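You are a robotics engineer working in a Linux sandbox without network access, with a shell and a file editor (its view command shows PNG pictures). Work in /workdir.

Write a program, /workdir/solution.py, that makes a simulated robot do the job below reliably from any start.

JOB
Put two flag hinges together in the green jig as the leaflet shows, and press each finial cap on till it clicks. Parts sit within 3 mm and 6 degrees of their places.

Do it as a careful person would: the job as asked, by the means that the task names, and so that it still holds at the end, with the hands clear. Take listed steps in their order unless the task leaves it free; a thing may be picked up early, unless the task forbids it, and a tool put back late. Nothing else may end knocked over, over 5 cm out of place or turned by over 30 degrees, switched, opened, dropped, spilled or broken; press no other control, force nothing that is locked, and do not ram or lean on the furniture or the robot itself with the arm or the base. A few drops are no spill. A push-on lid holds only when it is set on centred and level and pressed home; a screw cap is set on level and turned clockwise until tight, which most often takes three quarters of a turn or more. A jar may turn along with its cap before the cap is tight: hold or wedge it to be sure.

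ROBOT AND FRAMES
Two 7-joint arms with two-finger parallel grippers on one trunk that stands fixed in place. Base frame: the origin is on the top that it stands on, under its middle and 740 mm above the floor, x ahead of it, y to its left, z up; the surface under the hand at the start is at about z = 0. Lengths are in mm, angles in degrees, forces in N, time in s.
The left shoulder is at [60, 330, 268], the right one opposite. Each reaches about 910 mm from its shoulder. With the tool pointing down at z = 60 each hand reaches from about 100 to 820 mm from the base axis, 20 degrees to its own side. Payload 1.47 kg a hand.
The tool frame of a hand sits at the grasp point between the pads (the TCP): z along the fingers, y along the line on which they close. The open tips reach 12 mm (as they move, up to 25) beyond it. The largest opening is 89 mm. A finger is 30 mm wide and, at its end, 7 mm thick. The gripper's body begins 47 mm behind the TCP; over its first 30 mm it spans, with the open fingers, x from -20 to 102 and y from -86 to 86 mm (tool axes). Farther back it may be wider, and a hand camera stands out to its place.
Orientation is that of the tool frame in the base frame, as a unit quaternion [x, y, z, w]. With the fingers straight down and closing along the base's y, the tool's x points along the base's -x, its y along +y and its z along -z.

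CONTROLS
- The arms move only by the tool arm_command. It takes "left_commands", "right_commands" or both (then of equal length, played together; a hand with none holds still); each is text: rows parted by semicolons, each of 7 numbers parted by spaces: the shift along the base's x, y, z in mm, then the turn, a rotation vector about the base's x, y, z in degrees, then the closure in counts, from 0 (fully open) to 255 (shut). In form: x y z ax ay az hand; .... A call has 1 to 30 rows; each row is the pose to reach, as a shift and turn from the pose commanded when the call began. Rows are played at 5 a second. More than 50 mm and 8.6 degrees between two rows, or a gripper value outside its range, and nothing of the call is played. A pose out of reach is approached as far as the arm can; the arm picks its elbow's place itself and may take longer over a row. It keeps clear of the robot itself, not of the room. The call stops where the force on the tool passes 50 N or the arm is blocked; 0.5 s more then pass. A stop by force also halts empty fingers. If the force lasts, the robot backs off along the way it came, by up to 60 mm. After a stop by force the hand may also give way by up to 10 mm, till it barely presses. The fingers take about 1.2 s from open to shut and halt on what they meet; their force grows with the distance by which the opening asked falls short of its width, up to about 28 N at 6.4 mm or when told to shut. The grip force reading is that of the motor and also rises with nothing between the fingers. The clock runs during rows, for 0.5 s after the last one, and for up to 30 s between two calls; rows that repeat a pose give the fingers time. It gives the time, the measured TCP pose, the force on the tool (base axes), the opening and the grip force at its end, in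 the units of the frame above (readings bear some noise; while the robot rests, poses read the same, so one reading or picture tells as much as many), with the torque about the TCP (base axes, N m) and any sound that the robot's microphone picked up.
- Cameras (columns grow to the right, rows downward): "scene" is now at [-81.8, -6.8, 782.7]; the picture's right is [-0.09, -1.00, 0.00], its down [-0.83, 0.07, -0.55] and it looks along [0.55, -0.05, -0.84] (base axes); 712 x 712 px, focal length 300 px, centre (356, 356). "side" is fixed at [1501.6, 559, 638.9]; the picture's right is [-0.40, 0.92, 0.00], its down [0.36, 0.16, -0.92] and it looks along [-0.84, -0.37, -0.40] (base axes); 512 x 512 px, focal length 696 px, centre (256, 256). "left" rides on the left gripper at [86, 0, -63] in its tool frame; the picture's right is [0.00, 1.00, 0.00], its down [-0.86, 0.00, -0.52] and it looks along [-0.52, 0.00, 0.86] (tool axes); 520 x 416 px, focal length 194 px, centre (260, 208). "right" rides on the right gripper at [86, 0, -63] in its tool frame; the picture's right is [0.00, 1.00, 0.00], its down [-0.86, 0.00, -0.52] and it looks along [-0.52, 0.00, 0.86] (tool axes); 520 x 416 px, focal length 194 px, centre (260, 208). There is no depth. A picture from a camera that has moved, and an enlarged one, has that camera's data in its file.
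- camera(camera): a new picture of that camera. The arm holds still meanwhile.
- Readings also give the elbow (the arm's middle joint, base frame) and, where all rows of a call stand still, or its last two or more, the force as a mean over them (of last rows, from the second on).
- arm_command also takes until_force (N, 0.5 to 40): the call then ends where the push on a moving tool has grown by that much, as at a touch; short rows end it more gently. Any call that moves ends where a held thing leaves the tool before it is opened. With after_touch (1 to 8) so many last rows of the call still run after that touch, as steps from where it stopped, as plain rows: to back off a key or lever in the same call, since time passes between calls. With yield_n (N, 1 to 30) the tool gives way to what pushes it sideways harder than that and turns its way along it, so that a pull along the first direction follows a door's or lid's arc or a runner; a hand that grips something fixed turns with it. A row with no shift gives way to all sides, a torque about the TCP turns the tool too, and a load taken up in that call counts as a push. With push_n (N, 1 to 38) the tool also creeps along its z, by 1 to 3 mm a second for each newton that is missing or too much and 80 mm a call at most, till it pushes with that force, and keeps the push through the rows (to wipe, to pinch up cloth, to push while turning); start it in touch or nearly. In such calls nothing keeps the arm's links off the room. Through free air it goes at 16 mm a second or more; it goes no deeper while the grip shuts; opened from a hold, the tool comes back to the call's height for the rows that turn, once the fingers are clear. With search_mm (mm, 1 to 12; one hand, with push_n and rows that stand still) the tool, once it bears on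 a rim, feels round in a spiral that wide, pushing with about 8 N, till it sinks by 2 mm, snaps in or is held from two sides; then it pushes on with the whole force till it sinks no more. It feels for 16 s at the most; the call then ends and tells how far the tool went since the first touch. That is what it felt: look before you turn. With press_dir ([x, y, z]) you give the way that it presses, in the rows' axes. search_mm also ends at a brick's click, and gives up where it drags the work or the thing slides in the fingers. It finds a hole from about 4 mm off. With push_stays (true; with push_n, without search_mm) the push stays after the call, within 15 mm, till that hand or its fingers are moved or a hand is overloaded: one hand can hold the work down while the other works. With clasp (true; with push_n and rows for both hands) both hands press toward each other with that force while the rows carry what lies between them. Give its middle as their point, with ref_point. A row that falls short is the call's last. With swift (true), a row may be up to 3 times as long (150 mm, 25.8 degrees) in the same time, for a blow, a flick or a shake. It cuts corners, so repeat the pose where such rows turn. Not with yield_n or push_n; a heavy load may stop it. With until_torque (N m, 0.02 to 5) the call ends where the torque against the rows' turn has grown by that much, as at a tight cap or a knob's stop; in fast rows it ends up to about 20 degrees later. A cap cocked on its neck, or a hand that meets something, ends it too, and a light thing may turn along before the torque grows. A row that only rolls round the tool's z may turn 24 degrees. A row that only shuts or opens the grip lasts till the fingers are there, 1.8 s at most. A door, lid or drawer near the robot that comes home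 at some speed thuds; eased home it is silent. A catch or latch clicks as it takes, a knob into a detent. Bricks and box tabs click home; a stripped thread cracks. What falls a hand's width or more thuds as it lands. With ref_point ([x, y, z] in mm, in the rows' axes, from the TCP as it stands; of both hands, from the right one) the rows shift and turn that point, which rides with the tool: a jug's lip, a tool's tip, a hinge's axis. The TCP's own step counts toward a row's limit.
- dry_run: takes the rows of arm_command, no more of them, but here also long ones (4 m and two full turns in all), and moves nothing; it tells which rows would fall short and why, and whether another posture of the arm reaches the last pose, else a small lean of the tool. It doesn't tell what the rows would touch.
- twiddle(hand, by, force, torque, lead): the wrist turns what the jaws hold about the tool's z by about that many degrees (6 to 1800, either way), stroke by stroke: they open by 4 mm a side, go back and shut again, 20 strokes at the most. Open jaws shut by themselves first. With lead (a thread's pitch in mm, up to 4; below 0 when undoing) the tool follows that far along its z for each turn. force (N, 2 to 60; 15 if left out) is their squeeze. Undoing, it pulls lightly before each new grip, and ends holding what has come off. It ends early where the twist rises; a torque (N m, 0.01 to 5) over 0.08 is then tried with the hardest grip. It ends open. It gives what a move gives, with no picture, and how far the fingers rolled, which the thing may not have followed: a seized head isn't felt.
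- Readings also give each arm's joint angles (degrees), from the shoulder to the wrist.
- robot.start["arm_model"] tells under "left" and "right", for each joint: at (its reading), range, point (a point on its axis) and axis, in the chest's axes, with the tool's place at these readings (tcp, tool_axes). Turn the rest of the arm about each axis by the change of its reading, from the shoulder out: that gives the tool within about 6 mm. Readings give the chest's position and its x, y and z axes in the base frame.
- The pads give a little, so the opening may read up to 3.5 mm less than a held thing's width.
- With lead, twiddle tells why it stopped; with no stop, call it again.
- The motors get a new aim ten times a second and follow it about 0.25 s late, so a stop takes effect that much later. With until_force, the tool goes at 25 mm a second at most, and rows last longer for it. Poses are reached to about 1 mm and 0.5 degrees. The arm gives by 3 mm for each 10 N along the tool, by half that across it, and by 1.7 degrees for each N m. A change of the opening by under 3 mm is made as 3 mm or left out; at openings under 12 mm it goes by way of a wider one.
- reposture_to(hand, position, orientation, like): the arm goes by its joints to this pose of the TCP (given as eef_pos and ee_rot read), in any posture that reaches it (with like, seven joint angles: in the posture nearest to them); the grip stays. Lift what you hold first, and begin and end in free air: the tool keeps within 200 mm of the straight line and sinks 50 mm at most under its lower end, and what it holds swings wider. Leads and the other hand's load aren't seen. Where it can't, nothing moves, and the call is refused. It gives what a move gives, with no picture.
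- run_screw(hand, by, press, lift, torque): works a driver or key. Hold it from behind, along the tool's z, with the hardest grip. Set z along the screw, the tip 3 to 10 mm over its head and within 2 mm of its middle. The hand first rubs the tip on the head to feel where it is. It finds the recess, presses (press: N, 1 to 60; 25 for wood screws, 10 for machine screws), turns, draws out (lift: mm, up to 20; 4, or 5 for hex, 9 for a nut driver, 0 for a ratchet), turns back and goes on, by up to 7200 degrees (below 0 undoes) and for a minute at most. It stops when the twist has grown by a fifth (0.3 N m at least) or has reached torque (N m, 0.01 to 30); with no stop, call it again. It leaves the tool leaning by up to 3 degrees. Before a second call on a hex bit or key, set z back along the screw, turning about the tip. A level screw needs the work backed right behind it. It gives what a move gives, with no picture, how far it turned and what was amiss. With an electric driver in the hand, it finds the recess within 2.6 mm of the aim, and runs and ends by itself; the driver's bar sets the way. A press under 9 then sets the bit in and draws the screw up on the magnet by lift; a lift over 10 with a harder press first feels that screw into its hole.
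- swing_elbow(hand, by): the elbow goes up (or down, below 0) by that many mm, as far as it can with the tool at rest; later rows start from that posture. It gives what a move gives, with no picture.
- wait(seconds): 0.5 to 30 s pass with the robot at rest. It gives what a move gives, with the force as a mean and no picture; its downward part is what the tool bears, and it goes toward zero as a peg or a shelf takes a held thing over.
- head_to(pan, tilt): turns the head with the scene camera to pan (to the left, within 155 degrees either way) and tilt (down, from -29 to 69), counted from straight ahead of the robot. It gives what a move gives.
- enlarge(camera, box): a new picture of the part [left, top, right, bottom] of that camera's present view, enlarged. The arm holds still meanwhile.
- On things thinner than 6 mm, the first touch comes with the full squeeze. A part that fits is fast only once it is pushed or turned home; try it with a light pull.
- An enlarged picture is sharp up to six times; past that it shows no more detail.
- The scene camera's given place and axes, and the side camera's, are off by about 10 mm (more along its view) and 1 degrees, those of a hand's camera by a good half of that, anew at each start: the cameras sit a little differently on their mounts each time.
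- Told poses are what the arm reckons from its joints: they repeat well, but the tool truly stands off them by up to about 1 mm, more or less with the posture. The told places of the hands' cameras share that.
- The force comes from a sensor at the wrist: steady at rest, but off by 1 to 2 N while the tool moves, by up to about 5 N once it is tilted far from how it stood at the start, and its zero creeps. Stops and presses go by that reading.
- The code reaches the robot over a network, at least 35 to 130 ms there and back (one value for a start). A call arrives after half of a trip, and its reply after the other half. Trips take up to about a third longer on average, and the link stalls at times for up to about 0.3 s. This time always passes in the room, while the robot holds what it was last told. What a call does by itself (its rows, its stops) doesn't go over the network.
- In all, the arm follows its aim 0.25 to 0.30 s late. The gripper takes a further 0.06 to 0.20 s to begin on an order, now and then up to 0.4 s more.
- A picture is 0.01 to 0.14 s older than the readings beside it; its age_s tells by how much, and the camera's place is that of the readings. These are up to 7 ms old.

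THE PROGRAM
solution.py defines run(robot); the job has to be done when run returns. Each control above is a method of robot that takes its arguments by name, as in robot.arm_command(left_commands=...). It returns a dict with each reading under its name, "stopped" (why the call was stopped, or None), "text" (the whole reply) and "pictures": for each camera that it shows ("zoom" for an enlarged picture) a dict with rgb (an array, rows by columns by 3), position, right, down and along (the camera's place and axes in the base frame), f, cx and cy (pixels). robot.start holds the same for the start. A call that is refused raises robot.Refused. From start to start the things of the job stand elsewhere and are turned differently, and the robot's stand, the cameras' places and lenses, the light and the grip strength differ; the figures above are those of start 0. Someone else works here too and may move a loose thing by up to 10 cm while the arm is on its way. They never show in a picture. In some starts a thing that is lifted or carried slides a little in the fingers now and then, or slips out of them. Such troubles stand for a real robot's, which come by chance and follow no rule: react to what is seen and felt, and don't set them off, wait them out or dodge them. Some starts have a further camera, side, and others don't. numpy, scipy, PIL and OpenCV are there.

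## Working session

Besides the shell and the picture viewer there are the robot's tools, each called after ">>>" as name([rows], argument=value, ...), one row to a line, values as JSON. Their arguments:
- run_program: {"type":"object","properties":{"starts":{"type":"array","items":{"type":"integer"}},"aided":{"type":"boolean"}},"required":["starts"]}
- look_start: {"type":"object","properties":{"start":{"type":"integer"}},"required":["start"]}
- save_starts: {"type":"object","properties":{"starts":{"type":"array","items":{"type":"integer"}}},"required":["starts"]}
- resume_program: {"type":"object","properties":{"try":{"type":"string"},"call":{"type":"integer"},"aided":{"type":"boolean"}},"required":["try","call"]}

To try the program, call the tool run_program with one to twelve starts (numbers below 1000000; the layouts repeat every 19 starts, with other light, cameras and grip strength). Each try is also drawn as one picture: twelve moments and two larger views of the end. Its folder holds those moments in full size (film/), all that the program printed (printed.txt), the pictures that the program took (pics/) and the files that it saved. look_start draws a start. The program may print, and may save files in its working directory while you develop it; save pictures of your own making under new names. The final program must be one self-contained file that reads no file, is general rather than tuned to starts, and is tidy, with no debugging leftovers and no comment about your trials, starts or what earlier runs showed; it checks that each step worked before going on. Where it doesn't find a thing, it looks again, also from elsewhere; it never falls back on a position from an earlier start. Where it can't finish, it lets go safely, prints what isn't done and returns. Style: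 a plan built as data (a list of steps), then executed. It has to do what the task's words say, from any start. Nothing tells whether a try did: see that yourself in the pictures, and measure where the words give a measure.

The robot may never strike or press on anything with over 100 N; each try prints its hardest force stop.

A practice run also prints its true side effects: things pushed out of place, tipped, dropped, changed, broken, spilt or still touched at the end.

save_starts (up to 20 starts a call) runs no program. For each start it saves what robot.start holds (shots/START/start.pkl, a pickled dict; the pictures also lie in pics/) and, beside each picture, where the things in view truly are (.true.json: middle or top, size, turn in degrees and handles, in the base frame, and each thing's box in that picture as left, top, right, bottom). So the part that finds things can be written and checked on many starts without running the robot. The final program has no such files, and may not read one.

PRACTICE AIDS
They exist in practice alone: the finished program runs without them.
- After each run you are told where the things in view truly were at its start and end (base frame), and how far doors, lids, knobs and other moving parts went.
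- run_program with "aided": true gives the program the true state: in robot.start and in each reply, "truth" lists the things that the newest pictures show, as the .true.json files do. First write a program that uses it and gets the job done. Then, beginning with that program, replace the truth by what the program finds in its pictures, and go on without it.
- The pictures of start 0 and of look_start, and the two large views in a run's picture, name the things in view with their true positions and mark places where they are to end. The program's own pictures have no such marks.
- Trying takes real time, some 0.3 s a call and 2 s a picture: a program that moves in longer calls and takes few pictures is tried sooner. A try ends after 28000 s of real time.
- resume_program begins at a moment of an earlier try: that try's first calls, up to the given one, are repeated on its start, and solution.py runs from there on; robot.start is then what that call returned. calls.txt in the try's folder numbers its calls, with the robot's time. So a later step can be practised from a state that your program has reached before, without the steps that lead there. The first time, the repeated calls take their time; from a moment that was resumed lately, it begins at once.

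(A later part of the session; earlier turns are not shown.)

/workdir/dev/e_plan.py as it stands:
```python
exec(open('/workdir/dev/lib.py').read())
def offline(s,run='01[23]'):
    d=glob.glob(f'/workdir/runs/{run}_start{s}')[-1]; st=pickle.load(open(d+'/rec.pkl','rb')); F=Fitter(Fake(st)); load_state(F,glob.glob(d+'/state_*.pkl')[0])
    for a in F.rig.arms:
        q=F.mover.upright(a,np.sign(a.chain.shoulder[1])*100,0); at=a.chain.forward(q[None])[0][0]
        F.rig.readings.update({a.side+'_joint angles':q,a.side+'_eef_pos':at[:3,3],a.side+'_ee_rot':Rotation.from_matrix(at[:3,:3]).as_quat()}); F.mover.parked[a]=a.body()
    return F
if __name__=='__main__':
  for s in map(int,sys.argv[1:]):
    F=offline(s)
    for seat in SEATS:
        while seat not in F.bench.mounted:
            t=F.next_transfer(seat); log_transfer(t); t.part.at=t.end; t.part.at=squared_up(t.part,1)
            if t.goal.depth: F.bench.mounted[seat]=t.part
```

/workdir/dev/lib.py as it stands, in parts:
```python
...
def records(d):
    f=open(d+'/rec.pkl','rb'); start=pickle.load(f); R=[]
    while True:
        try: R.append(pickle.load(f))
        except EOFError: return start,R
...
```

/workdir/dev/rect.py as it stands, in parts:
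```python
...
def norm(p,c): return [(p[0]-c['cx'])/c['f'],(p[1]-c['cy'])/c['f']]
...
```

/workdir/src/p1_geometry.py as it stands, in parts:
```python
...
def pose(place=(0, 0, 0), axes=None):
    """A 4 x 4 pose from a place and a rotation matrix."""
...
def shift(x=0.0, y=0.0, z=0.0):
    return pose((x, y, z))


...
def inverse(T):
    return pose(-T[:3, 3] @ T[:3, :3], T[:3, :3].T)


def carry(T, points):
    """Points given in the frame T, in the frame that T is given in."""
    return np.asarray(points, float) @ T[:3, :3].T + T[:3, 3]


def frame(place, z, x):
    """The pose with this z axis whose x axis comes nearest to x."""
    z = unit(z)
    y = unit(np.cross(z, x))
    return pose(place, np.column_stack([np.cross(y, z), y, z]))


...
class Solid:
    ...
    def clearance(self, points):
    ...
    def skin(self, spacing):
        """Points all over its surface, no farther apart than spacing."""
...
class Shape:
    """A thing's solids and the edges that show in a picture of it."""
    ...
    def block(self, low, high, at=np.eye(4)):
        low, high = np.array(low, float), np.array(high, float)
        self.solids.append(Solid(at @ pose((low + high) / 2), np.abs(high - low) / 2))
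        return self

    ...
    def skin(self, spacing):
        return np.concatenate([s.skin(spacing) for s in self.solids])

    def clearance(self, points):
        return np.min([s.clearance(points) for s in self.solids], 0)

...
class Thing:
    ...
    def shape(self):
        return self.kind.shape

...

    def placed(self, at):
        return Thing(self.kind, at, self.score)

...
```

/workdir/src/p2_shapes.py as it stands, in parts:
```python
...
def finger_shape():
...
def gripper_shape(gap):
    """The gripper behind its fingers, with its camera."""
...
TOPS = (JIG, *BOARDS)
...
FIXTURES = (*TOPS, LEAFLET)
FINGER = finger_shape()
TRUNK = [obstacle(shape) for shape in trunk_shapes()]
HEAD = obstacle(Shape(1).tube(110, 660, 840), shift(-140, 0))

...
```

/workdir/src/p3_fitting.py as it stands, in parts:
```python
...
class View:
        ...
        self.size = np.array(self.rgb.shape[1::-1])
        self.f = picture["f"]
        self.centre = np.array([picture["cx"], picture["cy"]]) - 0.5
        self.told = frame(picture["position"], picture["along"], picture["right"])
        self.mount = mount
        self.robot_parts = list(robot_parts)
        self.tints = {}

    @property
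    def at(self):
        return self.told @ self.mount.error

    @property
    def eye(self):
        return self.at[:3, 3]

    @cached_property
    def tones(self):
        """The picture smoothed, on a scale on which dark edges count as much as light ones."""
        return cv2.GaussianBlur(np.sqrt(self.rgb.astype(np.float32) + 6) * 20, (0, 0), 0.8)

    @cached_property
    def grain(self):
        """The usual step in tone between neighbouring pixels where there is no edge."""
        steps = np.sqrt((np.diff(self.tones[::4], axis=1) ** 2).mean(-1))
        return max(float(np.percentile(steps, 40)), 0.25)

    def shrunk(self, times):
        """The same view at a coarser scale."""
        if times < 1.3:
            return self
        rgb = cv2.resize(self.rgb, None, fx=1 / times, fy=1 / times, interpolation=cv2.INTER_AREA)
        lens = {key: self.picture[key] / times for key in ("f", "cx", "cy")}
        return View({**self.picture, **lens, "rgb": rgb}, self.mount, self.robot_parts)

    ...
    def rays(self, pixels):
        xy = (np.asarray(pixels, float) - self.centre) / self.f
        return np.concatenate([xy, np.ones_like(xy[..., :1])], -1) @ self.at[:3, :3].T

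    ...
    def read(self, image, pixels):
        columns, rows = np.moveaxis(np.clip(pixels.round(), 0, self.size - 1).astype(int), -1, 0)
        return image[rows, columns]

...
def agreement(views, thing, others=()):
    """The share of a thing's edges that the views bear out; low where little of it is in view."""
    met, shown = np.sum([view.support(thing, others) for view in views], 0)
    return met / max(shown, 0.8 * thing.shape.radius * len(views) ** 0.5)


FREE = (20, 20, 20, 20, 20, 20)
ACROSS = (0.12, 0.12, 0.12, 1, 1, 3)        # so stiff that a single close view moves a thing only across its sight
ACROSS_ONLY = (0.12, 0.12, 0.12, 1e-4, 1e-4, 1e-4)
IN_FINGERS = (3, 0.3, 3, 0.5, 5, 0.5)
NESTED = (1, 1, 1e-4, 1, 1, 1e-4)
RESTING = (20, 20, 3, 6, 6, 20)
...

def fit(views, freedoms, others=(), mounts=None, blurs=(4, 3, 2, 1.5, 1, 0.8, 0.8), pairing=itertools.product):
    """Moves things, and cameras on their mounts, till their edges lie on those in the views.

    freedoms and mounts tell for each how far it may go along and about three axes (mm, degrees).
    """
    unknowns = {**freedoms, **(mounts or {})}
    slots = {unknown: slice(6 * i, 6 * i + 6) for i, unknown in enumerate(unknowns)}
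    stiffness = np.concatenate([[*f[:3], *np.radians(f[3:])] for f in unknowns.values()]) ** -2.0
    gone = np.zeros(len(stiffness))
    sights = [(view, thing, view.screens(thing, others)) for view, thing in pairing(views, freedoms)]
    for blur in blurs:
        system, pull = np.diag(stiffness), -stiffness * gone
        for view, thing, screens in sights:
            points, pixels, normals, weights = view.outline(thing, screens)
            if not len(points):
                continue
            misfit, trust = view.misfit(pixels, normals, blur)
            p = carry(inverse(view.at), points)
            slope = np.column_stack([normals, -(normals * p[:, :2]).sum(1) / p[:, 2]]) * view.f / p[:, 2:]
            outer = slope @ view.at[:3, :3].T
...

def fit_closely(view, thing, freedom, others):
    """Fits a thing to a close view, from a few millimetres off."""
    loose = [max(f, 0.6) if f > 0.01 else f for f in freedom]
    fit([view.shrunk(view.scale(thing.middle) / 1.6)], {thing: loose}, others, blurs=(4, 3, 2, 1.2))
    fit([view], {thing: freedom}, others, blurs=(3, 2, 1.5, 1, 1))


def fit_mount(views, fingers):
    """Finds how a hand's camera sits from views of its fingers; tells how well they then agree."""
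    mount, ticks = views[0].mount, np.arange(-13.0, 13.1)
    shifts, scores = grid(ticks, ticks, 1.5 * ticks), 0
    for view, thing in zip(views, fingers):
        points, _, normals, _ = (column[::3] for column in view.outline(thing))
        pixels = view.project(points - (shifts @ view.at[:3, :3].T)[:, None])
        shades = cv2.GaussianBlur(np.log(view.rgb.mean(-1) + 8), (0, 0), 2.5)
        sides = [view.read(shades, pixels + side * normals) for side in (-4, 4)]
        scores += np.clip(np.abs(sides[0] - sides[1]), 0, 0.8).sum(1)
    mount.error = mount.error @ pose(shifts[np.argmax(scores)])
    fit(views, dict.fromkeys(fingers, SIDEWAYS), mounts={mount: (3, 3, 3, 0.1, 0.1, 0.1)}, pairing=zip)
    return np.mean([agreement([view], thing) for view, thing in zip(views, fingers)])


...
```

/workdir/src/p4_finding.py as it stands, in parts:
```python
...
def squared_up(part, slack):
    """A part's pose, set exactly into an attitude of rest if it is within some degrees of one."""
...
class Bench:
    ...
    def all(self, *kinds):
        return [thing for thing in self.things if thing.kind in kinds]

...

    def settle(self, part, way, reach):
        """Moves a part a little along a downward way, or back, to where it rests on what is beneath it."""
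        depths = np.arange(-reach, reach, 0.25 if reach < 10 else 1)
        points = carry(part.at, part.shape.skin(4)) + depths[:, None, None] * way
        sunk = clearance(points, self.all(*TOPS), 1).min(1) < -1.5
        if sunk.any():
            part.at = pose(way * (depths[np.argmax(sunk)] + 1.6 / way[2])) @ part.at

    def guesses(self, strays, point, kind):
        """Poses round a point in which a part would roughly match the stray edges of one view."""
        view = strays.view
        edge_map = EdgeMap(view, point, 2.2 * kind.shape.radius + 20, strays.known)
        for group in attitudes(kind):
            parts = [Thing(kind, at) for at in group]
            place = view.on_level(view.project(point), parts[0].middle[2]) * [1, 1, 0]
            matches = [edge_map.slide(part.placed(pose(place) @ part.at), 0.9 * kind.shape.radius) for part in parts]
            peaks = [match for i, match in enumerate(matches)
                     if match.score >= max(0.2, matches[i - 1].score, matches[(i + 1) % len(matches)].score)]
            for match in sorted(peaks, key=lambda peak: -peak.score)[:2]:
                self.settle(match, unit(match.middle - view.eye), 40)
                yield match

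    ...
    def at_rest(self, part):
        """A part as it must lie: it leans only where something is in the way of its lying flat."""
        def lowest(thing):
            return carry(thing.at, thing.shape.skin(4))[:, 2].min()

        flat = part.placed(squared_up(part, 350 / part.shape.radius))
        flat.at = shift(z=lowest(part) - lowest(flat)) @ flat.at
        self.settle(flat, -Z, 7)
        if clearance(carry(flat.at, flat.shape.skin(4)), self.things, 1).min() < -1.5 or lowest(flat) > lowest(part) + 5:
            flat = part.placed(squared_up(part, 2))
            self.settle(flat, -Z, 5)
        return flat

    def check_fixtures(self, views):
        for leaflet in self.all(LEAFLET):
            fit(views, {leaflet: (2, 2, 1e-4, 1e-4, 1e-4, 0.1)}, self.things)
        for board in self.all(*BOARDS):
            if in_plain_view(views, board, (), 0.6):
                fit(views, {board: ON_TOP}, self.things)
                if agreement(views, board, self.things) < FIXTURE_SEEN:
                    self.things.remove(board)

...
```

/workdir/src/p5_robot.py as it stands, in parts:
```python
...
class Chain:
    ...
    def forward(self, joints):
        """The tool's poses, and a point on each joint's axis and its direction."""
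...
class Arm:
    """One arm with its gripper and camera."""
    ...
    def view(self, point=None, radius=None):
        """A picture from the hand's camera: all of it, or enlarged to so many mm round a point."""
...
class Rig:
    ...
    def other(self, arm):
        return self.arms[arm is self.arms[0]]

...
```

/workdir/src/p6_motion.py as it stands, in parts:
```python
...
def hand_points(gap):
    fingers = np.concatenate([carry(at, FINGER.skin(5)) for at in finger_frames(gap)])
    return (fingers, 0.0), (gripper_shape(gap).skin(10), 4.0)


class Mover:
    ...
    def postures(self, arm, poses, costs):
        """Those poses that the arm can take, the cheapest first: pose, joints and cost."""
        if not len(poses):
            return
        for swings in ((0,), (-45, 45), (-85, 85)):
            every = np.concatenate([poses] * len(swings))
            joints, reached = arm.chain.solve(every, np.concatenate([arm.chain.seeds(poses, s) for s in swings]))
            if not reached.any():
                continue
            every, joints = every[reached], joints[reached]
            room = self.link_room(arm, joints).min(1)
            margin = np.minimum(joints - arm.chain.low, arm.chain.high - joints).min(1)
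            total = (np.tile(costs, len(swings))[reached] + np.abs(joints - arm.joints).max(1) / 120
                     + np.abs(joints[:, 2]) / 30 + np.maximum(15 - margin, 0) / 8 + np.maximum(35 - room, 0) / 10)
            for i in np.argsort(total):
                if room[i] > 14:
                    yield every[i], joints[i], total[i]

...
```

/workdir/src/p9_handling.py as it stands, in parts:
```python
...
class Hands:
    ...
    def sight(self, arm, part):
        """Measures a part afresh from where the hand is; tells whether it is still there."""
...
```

>>> resume_program(try="012_start0", call=64, aided=true)

```text
start 0: the program ran to its end; ended at 407 s after 75 calls; force stops 0; side effects: wj hinge pin1 is still touched; wj hinge lower1 is still touched; picture: runs/016_start0/film.png
truly, at the start (base frame, mm): headed hinge pin middle [283.0, 168.0, 60.0], turned -165.0 degrees; flag leaf middle [656.0, 60.0, 27.0], turned -14.0 degrees; flag leaf middle [769.0, -13.0, 32.0], turned -130.0 degrees; red thrust ring middle [512.0, -117.0, 11.0], turned 130.0 degrees; brass washer middle [185.0, 143.0, 28.0], turned -165.0 degrees; headed hinge pin middle [235.0, 156.0, 60.0], turned -165.0 degrees; flag leaf middle [682.0, -26.0, 32.0], turned 124.0 degrees; flag leaf middle [524.0, -72.0, 20.0], turned 121.0 degrees; red thrust ring middle [387.0, -71.0, 4.0], turned 33.0 degrees; brass washer middle [138.0, 130.0, 28.0], turned -165.0 degrees; black finial cap middle [257.0, -93.0, 9.0], turned -39.0 degrees; black finial cap middle [377.0, 122.0, 9.0], turned 154.0 degrees; flag hinge pair leaflet middle [587.0, -265.0, 133.0], turned -169.0 degrees; wooden pin board middle [222.0, 116.0, 17.0], turned -165.0 degrees
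truly, at the end (base frame, mm): headed hinge pin middle [432.0, 25.0, 64.0], turned 150.0 degrees; flag leaf middle [656.0, 60.0, 27.0], turned -14.0 degrees; flag leaf middle [769.0, -13.0, 32.0], turned -130.0 degrees; red thrust ring middle [512.0, -117.0, 11.0], turned 130.0 degrees; brass washer middle [185.0, 143.0, 28.0], turned -165.0 degrees; headed hinge pin middle [569.0, 24.0, 64.0], turned 156.0 degrees; flag leaf middle [592.0, 24.0, 45.0], turned 0.0 degrees; flag leaf middle [408.0, 25.0, 38.0], turned -180.0 degrees; red thrust ring middle [387.0, -71.0, 4.0], turned 33.0 degrees; brass washer middle [138.0, 130.0, 28.0], turned -165.0 degrees; black finial cap middle [257.0, -93.0, 9.0], turned -39.0 degrees; black finial cap middle [377.0, 122.0, 9.0], turned 154.0 degrees; wooden leaf board middle [780.0, 25.0, 13.0], turned 180.0 degrees; flag hinge pair leaflet middle [587.0, -265.0, 133.0], turned -169.0 degrees; wooden pin board middle [222.0, 116.0, 17.0], turned -165.0 degrees
```

```bash
cd /workdir && cat runs/016_start0/out.txt | cut -c1-200; grep -E "STOP|search" runs/016_start0/cmds.txt | cut -c1-600
```

```text
== pin 0 186.1
   64 transfer left pin [283.6 169.1  59.5] tilt 0 s0.0 w 10 21 hold [ 0.    0.   40.95] tilts -0 0 cost 3.8 to [433.  25.  64.] cpu 1
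   67 sight [ 0.02  0.68  0.    0.01 -0.05  8.96] 0.81
   69 sight [-0.04 -0.46 -0.    0.03 -0.12 21.69] 0.86
   71 at grip [ 0.13 -0.33  0.15  0.08 -0.05  0.17]
   74 load [-0.69 -0.05  0.31] [-0.35  0.56  0.  ] 0.80 gap 10.0
   76 load [-1.22 -0.09  1.15] [0.02 0.78 0.  ] 0.83 gap 10.0
   77 aim [0.3  0.08 0.03] 0.79
   79 lowered 6.104434480344466 [-0.5 -0.6 -0.9] [-0.46  0.09 -6.1  -0.16  0.24 -0.19]
   80 searched -1.2955655196555256 [-1.3 -0.3 -0.3] [ 1.78 -0.65  1.26 -0.6  -0.3  -0.28]
== pin 1 243.2
   82 transfer left pin [235.  156.3  59.5] tilt 0 s0.0 w 10 21 hold [ 4.31  0.   40.92] tilts -8 -8 cost 4.6 to [569.  25.  63.] cpu 2
   85 sight [-0.1   0.68  0.    0.02 -0.02  4.81] 0.85
   87 sight [ 0.01 -0.52 -0.    0.02 -0.03  5.93] 0.84
   89 at grip [-0.19 -0.28 -0.25 -0.08 -0.3   0.1 ]
   92 load [-1.06 -0.09  0.62] [-0.14  0.79  0.02] 0.79 gap 10.0
   95 load [-0.07 -0.12  0.14] [ 0.    0.19 -0.  ] 0.88 gap 10.0
   96 aim [ 0.01  0.07 -0.49] 0.84
   98 lowered 8.143290772572286 [ 0.4 -0.4  0.5] [-0.78 -0.3  -8.12  0.01  0.03  0.08]
   99 searched -1.2567092274277059 [ 0.3 -0.6  0.7] [ 5.47  5.39  0.42  1.3  -0.53 -0.11]
== lower leaf 0 278.0
   101 transfer left leaf [523.6 -70.7  20.1] tilt 0 s10.0 w 3 14 hold [32.    0.   26.59] tilts 0 0 cost 2.8 to [433.  25.  38.] cpu 10
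   104 sight [-2.23 -0.24 -0.    0.   -0.    1.28] 0.74
   106 sight [-0.12  0.08 -0.    0.   -0.   -0.  ] 0.79
   108 at grip [ 0.32  0.08 -0.35  0.2  -0.11 -0.17]
   111 load [-1.    0.    0.61] [ 0.09 -0.16 -0.06] 0.81 gap 2.8
   113 load [ 0.08  0.05 -0.24] [ 0.07 -0.19 -0.08] 0.88 gap 2.8
   114 aim [ 0.36  0.87 -0.3 ] 0.82
   116 lowered 6.2406553170193035 [-1.5 -0.9  0.6] [-0.86  0.45 -6.24 -0.03  0.11  0.11]
   117 searched -0.15934468298068794 [ 0.6 -0.6  0.5] [-2.18  0.55  0.15 -0.72  0.92 -0.01]
== lower leaf 1 324.7
   119 transfer right leaf [682. -26.  32.] tilt 0 s8.8 w 3 14 hold [32.    0.   26.59] tilts 0 0 cost 5.3 to [569.  25.  38.] cpu 41
   126 sight [ 0.05  0.67 -0.   -0.   -0.    0.05] 0.76
   128 sight [ 0.47 -0.33 -0.   -0.   -0.    0.07] 0.85
   130 at grip [ 0.63 -0.22 -0.36 -0.    0.    0.17]
   133 load [-0.34 -0.32 -0.15] [ 0.21 -0.39  0.14] 0.83 gap 2.8
   135 load [-0.19 -0.05  0.33] [-0.17  0.17  0.14] 0.72 gap 2.8
   136 aim [-0.2  -0.14 -0.27] 0.87
   138 lowered 7.002297071428771 [-0.6  0.1  0.6] [-0.41 -0.06 -7.   -0.07 -0.1   0.19]
   139 searched 7.002297071428771 [-1.3  2.   7.2] [-0.91 -0.86 -7.01 -0.76  0.24  0.08]
Traceback (most recent call last):
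  File "solution.py", line 2065, in run
    try: main(Recorder(robot))
         ~~~~^^^^^^^^^^^^^^^^^
  File "solution.py", line 2109, in main
    F.mount(seat); save_state(F)
    ~~~~~~~^^^^^^
  File "solution.py", line 2028, in mount
    self.hands.put(transfer, lambda arm: self.aim(arm, seat))
    ~~~~~~~~~~~~~~^^^^^^^^^^^^^^^^^^^^^^^^^^^^^^^^^^^^^^^^^^^
  File "solution.py", line 1955, in put
    raise Trouble(f"the {arm.load.kind.name} does not go down")
<run_path>.Trouble: the leaf does not go down

wall 286 cpu 42
79 236.8 arm_ l 14  0.00 0.00 -23.50 0.00 0.00 -0.00 255 {'until_force': 5.0} -> [434.1, 22.3, 111.8] F [-0.5, -0.6, -0.9] gap 10.0 27.9  STOP stopped in row 10 (left hand): the force on the tool changed by as much as was asked; the commanded pose now lies on the row's line, as far along as the tool got
80 239.8 arm_ l 1 0.00 0.00 0.00 0.00 0.00 0.00 255 {'push_n': 10, 'search_mm': 4} -> [435.8, 20.9, 104.4] F [-1.3, -0.3, -0.3] gap 10.0 27.7  STOP the left tool went since the first touch: [0.9, -0.1, -7.9] stopped in row 1 (left hand): it sank and bears again, or is held from two sides; the commanded pose is now the measured one
98 264.3 arm_ l 14  0.00 0.00 -23.50 0.00 0.00 0.00 255 {'until_force': 5.0} -> [571.7, 22.9, 113.6] F [0.4, -0.4, 0.5] gap 10.0 28.0  STOP stopped in row 10 (left hand): the force on the tool changed by as much as was asked; the commanded pose now lies on the row's line, as far along as the tool got
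99 274.8 arm_ l 1 0.00 0.00 0.00 0.00 0.00 0.00 255 {'push_n': 10, 'search_mm': 4} -> [567.5, 16.7, 104.2] F [0.3, -0.6, 0.7] gap 9.6 27.8  STOP the left tool went since the first touch: [-4.4, -6.1, -9.2] stopped in row 1 (left hand): it sank and bears again, or is held from two sides; the commanded pose is now the measured one
116 306.7 arm_ l 30  0.00 0.00 -113.50 0.00 0.00 0.00 255 {'until_force': 5.0} -> [401.4, 25.3, 71.3] F [-1.5, -0.9, 0.6] gap 2.8 25.5  STOP stopped in row 28 (left hand): the force on the tool changed by as much as was asked; the commanded pose now lies on the row's line, as far along as the tool got
117 321.2 arm_ l 1 0.00 0.00 0.00 0.00 0.00 0.00 255 {'push_n': 10, 'search_mm': 4} -> [400.1, 25.2, 64.9] F [0.6, -0.6, 0.5] gap 2.8 25.2  STOP the left tool went since the first touch: [-1.5, 0.2, -6.0] stopped in row 1 (left hand): it sank and bears again, or is held from two sides; the commanded pose is now the measured one
138 389.8 arm_ r 30  0.00 0.00 -113.50 -0.00 0.00 -0.00 255 {'until_force': 5.0} -> [599.7, 24.8, 71.9] F [-0.6, 0.1, 0.6] gap 2.8 24.9  STOP stopped in row 28 (right hand): the force on the tool changed by as much as was asked; the commanded pose now lies on the row's line, as far along as the tool got
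139 407.0 arm_ r 1 0.00 0.00 0.00 0.00 0.00 0.00 255 {'push_n': 10, 'search_mm': 4} -> [600.2, 24.0, 71.9] F [-1.3, 2.0, 7.2] gap 3.2 25.4   the right tool went since the first touch: [0.1, -0.8, -0.1]
```

```bash
cd /workdir && ls runs/016_start0/film; python3 -c "
import cv2,glob
for f in sorted(glob.glob('runs/016_start0/film/*'))[-3:]: print(f,cv2.imread(f).shape)
print(cv2.imread('runs/016_start0/film.png').shape)"
```

```text
00_186s.png
01_216s.png
02_229s.png
03_243s.png
04_257s.png
05_275s.png
06_307s.png
07_325s.png
08_357s.png
09_377s.png
10_407s.png
11_407s.png
runs/016_start0/film/09_377s.png (400, 640, 3)
runs/016_start0/film/10_407s.png (400, 640, 3)
runs/016_start0/film/11_407s.png (400, 640, 3)
(1000, 1280, 3)
```

View /workdir/runs/016_start0/film.png

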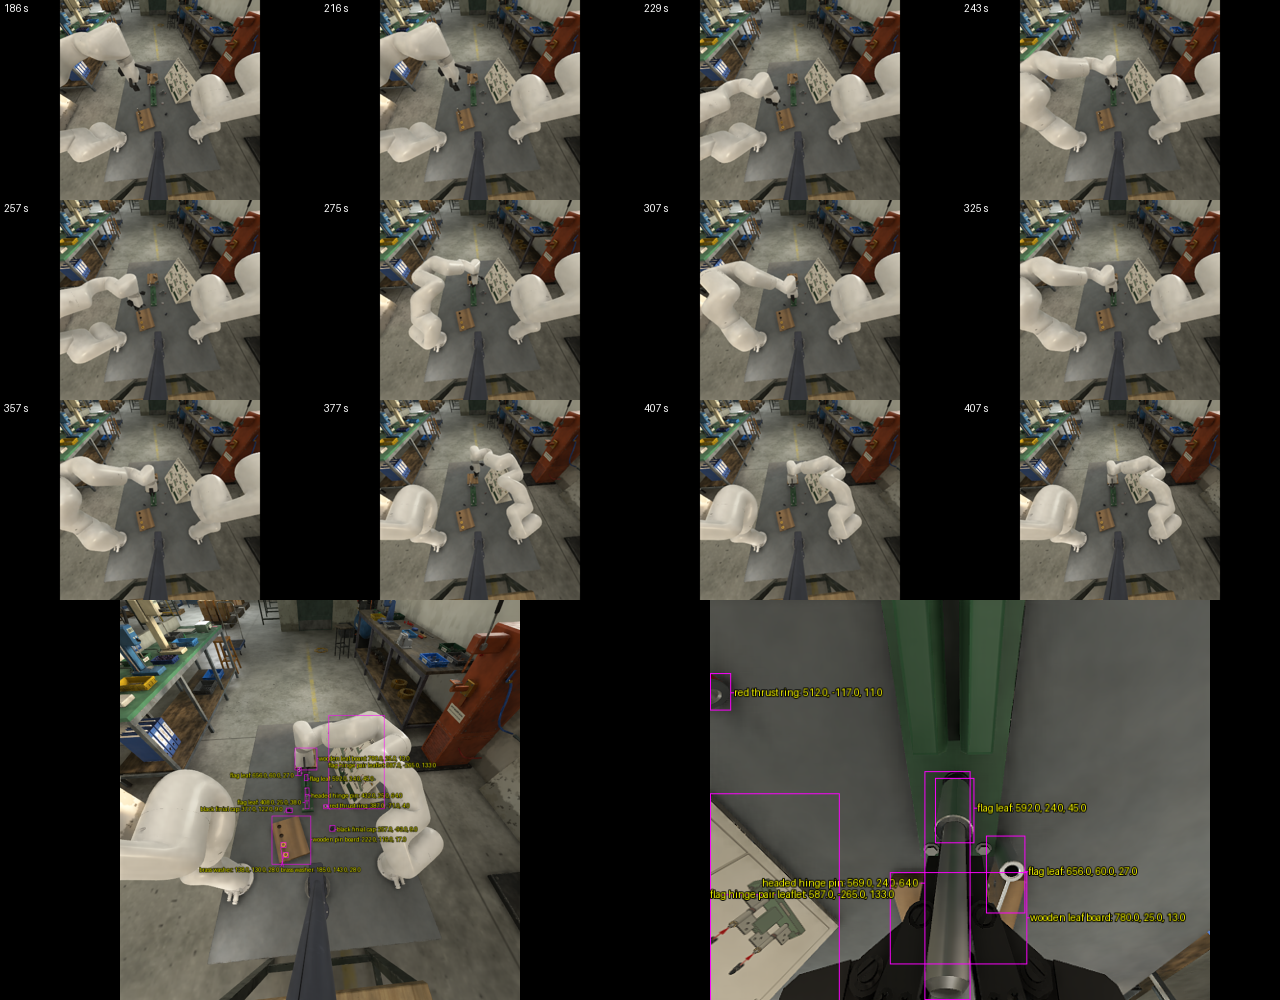

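```bash
cd /workdir && cat > /tmp/b.py <<'E'
exec(open('/workdir/dev/lib.py').read())
st,R=records('runs/016_start0'); n=st['first']
for name,kw,r in R:
    if isinstance(r,str): continue
    n+=1
    if n in(115,116,117,118,137,138,139):
        h='left' if n<120 else 'right'
        Rm=Rotation.from_quat(r[h+'_ee_rot']).as_matrix()
        print(n,r[h+'_eef_pos'],np.array(r[h+'_contact_force'])@Rm,np.array(r[h+'_moment'])@Rm*1000, r.get(h+'_mean force'))
print(r['text'])
print([t for t in r['truth'] if 'pin' in t['name'] or 'leaf' in t['name']][:6])
E
python3 /tmp/b.py
```

```text
115 [402.2, 25.4, 178.6] [-0.11  0.6   1.1 ] [100.04 -10.2   -9.4 ] None
116 [401.4, 25.3, 71.3] [-1.49  0.9  -0.61] [ 99.98 -10.2    0.6 ] None
117 [400.1, 25.2, 64.9] [ 0.61  0.61 -0.48] [100.18   0.11  -8.  ] [-1.79, -0.91, 6.72]
118 [400.1, 25.2, 64.7] [-0.2  0.2  0.2] [ 39.99 -10.     0.7 ] [-0.18, -0.4, 0.08]
137 [599.8, 24.8, 178.7] [ 0.3 -0.1  0.5] [-30.   -79.96 -20.16] None
138 [599.7, 24.8, 71.9] [ 0.6  0.1 -0.6] [  9.96 -20.02  -0.02] None
139 [600.2, 24.0, 71.9] [ 1.36  2.1  -7.16] [-130.49  269.14   62.73] [-2.11, -0.27, 7.21]
time_s: 407.0
left_eef_pos: [13.4, 597.2, 445.8]
left_ee_rot: [0.326, 0.945, 0.0, 0.001]
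left_contact_force: [0.1, -0.7, 0.2]
left_mean force: [0.16, -0.7, 0.37]
left_moment: [0.11, 0.03, 0.0]
left_finger_gap: 14.0
left_gripper_force: 0.1
left_joint angles: [-96.8, -34.1, -1.8, 111.1, -1.0, 103.0, 43.5]
left_elbow: [73.2, 210.0, 539.9]
right_eef_pos: [600.2, 24.0, 71.9]
right_ee_rot: [0.0, 1.0, 0.007, -0.004]
right_contact_force: [-1.3, 2.0, 7.2]
right_mean force: [-2.11, -0.27, 7.21]
right_moment: [0.13, 0.27, -0.06]
right_finger_gap: 3.2
right_gripper_force: 25.4
right_joint angles: [29.8, 44.1, 4.5, 79.4, -2.6, 56.7, -145.6]
right_elbow: [268.0, -207.0, 442.0]
right joints allow a turn about the tool's z of: [350.0, -50.0]
the right tool went since the first touch: [0.1, -0.8, -0.1]
chest position: [0.2, -0.1, 267.9]
chest axes: [[1.0, 0.0, 0.0001], [0.0, 1.0, 0.0], [-0.0001, 0.0, 1.0]]
head pan, tilt: [-5.0, 56.8]
[{'name': 'headed hinge pin', 'centre': [432.0, 25.0, 64.0], 'size': [18.0, 18.0, 111.0], 'yaw': 150.0, 'tilt': 0, 'foot_top_z': [8.0, 119.0]}, {'name': 'flag leaf', 'centre': [656.0, 60.0, 27.0], 'size': [65.0, 18.0, 40.0], 'yaw': -14.0, 'tilt': 14, 'foot_top_z': [-1.0, 54.0]}, {'name': 'flag leaf', 'centre': [769.0, -13.0, 32.0], 'size': [65.0, 18.0, 40.0], 'yaw': -130.0, 'tilt': 0, 'foot_top_z': [12.0, 52.0]}, {'name': 'headed hinge pin', 'centre': [569.0, 24.0, 64.0], 'size': [18.0, 18.0, 111.0], 'yaw': 156.0, 'tilt': 1, 'foot_top_z': [8.0, 119.0]}, {'name': 'flag leaf', 'centre': [592.0, 24.0, 45.0], 'size': [65.0, 18.0, 40.0], 'yaw': 0.0, 'tilt': 1, 'foot_top_z': [25.0, 66.0]}, {'name': 'flag leaf', 'centre': [408.0, 25.0, 38.0], 'size': [65.0, 18.0, 40.0], 'yaw': -180.0, 'tilt': 0, 'foot_top_z': [18.0, 58.0]}]
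```

```bash
cd /workdir
python3 - <<'E'
p='src/p3_fitting.py'; s=open(p).read()
s=s.replace('''ACROSS = (0.12, 0.12, 0.12, 1, 1, 3)        # so stiff that a single close view moves a thing only across its sight
ACROSS_ONLY = (0.12, 0.12, 0.12, 1e-4, 1e-4, 1e-4)
''','''ACROSS = (5, 5, 1e-4, 0.2, 0.2, 5)
ACROSS_ONLY = (5, 5, 1e-4, 1e-4, 1e-4, 1e-4)
''')
s=s.replace('''def fit(views, freedoms, others=(), mounts=None, blurs=(4, 3, 2, 1.5, 1, 0.8, 0.8), pairing=itertools.product):''','''def fit(views, freedoms, others=(), mounts=None, blurs=(4, 3, 2, 1.5, 1, 0.8, 0.8), pairing=itertools.product,
        axes=np.eye(3)):''')
s=s.replace('''along and about three axes (mm, degrees)''','''along and about the axes (mm, degrees)''')
s=s.replace('''    stiffness = np.concatenate([[*f[:3], *np.radians(f[3:])] for f in unknowns.values()]) ** -2.0
''','''    slack = np.concatenate([[*f[:3], *np.radians(f[3:])] for f in unknowns.values()])
    springs = np.kron(np.eye(2 * len(unknowns)), axes) / slack
    stiffness = springs @ springs.T
''')
s=s.replace("system, pull = np.diag(stiffness), -stiffness * gone","system, pull = stiffness.copy(), -stiffness @ gone")
a=s.index('def fit_closely'); b=s.index('def fit_mount')
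s=s[:a]+'''def fit_closely(view, thing, freedom, others=()):
    """A thing as a close view shows it, from a few millimetres off. One view tells little along its own sight."""
    axes = frame(view.eye, view.rays(view.size / 2), view.at[:3, 0]) if freedom in (ACROSS, ACROSS_ONLY) else np.eye(4)
    seen, scale = thing.placed(thing.at), view.scale(thing.middle)
    for density, blurs in ((1.6, (4, 3, 2, 1.2)), (6, (3, 2, 1.5, 1, 1))):
        fit([view.shrunk(scale / density)], {seen: freedom}, others, blurs=blurs, axes=axes[:3, :3])
    seen.score = agreement([view.shrunk(scale / 2.5)], seen, others)
    return seen


'''+s[b:]
s=s.replace("NESTED = (1,","THREADED = (0.1, 0.1, 5, 1e-4, 1e-4, 10)\nNESTED = (1,")
open(p,'w').write(s)

p='src/p4_finding.py'; s=open(p).read()
a=s.index('    def settle'); b=s.index('    def guesses')
s=s[:a]+'''    def settle(self, part, way, reach):
        """Moves a part by up to reach mm along a downward way, or back, to where it rests on the table or a top."""
        points = carry(part.at, part.shape.skin(4))
        falls = [-points[:, 2].min() / way[2]]
        for top in self.all(*TOPS):
            plate = top.shape.solids[0]
            depths = (2 * plate.half[2] - points[:, 2]) / way[2]
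            over = plate.clearance(carry(inverse(top.at), points + depths[:, None] * way - 2 * Z)) < -1.5
            falls.append(depths[over].min(initial=np.inf))
        part.at = pose(way * min((fall for fall in falls if abs(fall) < reach), default=0)) @ part.at

'''+s[b:]
a=s.index('        def lowest(thing):'); b=s.index('    def check_fixtures')
s=s[:a]+'''        flat = part.placed(squared_up(part, 350 / part.shape.radius))
        flat.at = shift(z=part.lowest - flat.lowest) @ flat.at
        self.settle(flat, -Z, 5)
        sunk = -clearance(carry(flat.at, flat.shape.skin(4)), self.things, 1).min()
        if sunk > 1.5 and part.offset_from(flat) > 3:
            flat = part.placed(squared_up(part, 0))
            self.settle(flat, -Z, 4)
        return flat

'''+s[b:]
open(p,'w').write(s)

p='src/p1_geometry.py'; s=open(p).read()
s=s.replace('''    def placed(self, at):''','''    @property
    def lowest(self):
        return carry(self.at, self.shape.skin(4))[:, 2].min()

    def offset_from(self, other):
        """How far the ends of a part's axis, and its middle, are at the most from those of another."""
        marks = np.array([-0.5 * Z, 0.5 * Z]) * max(self.kind.height, 20)
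        mine, theirs = carry(self.at, marks), carry(other.at, marks)
        ends = min(np.linalg.norm(mine - theirs[::way], axis=1).max() for way in (1, -1)[:1 + self.kind.reversible])
        return max(ends, np.linalg.norm(self.middle - other.middle))

    def placed(self, at):''')
open(p,'w').write(s)

p='src/p6_motion.py'; s=open(p).read()
s=s.replace("    return (fingers, 0.0), (gripper_shape(gap).skin(10), 4.0)","    return (fingers, 0.0), (gripper_shape(gap).skin(10), 4.0), (BRACKET.skin(7), 2.0)")
s=s.replace('''        if not len(poses):
            return
        for swings''','''        within = np.linalg.norm(poses[:, :3] @ [0, 0, -247, 1] - arm.chain.shoulder, axis=1) < 725
        poses, costs = poses[within], costs[within]
        if not len(poses):
            return
        for swings''')
open(p,'w').write(s)
p='src/p2_shapes.py'; s=open(p).read()
s=s.replace("FINGER = finger_shape()\n","FINGER = finger_shape()\nBRACKET = Shape(1).block((19, -18, -54), (102, 18, -47))    # the room between the palm and the camera is not free\n")
open(p,'w').write(s)
E
cat > /tmp/b.py <<'E'
__name__='x'
exec(open('/workdir/dev/e_plan.py').read())
F=offline(0); a=F.rig.arms[0]
q=np.random.uniform(a.chain.low,a.chain.high,(20000,7)); P=a.chain.forward(q)[0]
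print(np.percentile(np.linalg.norm(P[:,:3]@[0,0,-247,1]-a.chain.shoulder,axis=1),[0,1,99,100]))
E
python3 /tmp/b.py
```

```text
Traceback (most recent call last):
  File "/tmp/b.py", line 3, in <module>
    F=offline(0); a=F.rig.arms[0]
  File "<string>", line 3, in offline
IndexError: list index out of range
```

```bash
cd /workdir && sed -i "s/def offline(s,run='01\[23\]'):/SURVEYS=['012']\ndef offline(s):/; s/d=glob.glob(f'\/workdir\/runs\/{run}_start{s}')\[-1\]/d=[x for r in SURVEYS for x in glob.glob(f'\/workdir\/runs\/{r}_start{s}')][-1]/" dev/e_plan.py && python3 /tmp/b.py
```

```text
[136.32 200.51 706.49 716.64]
```

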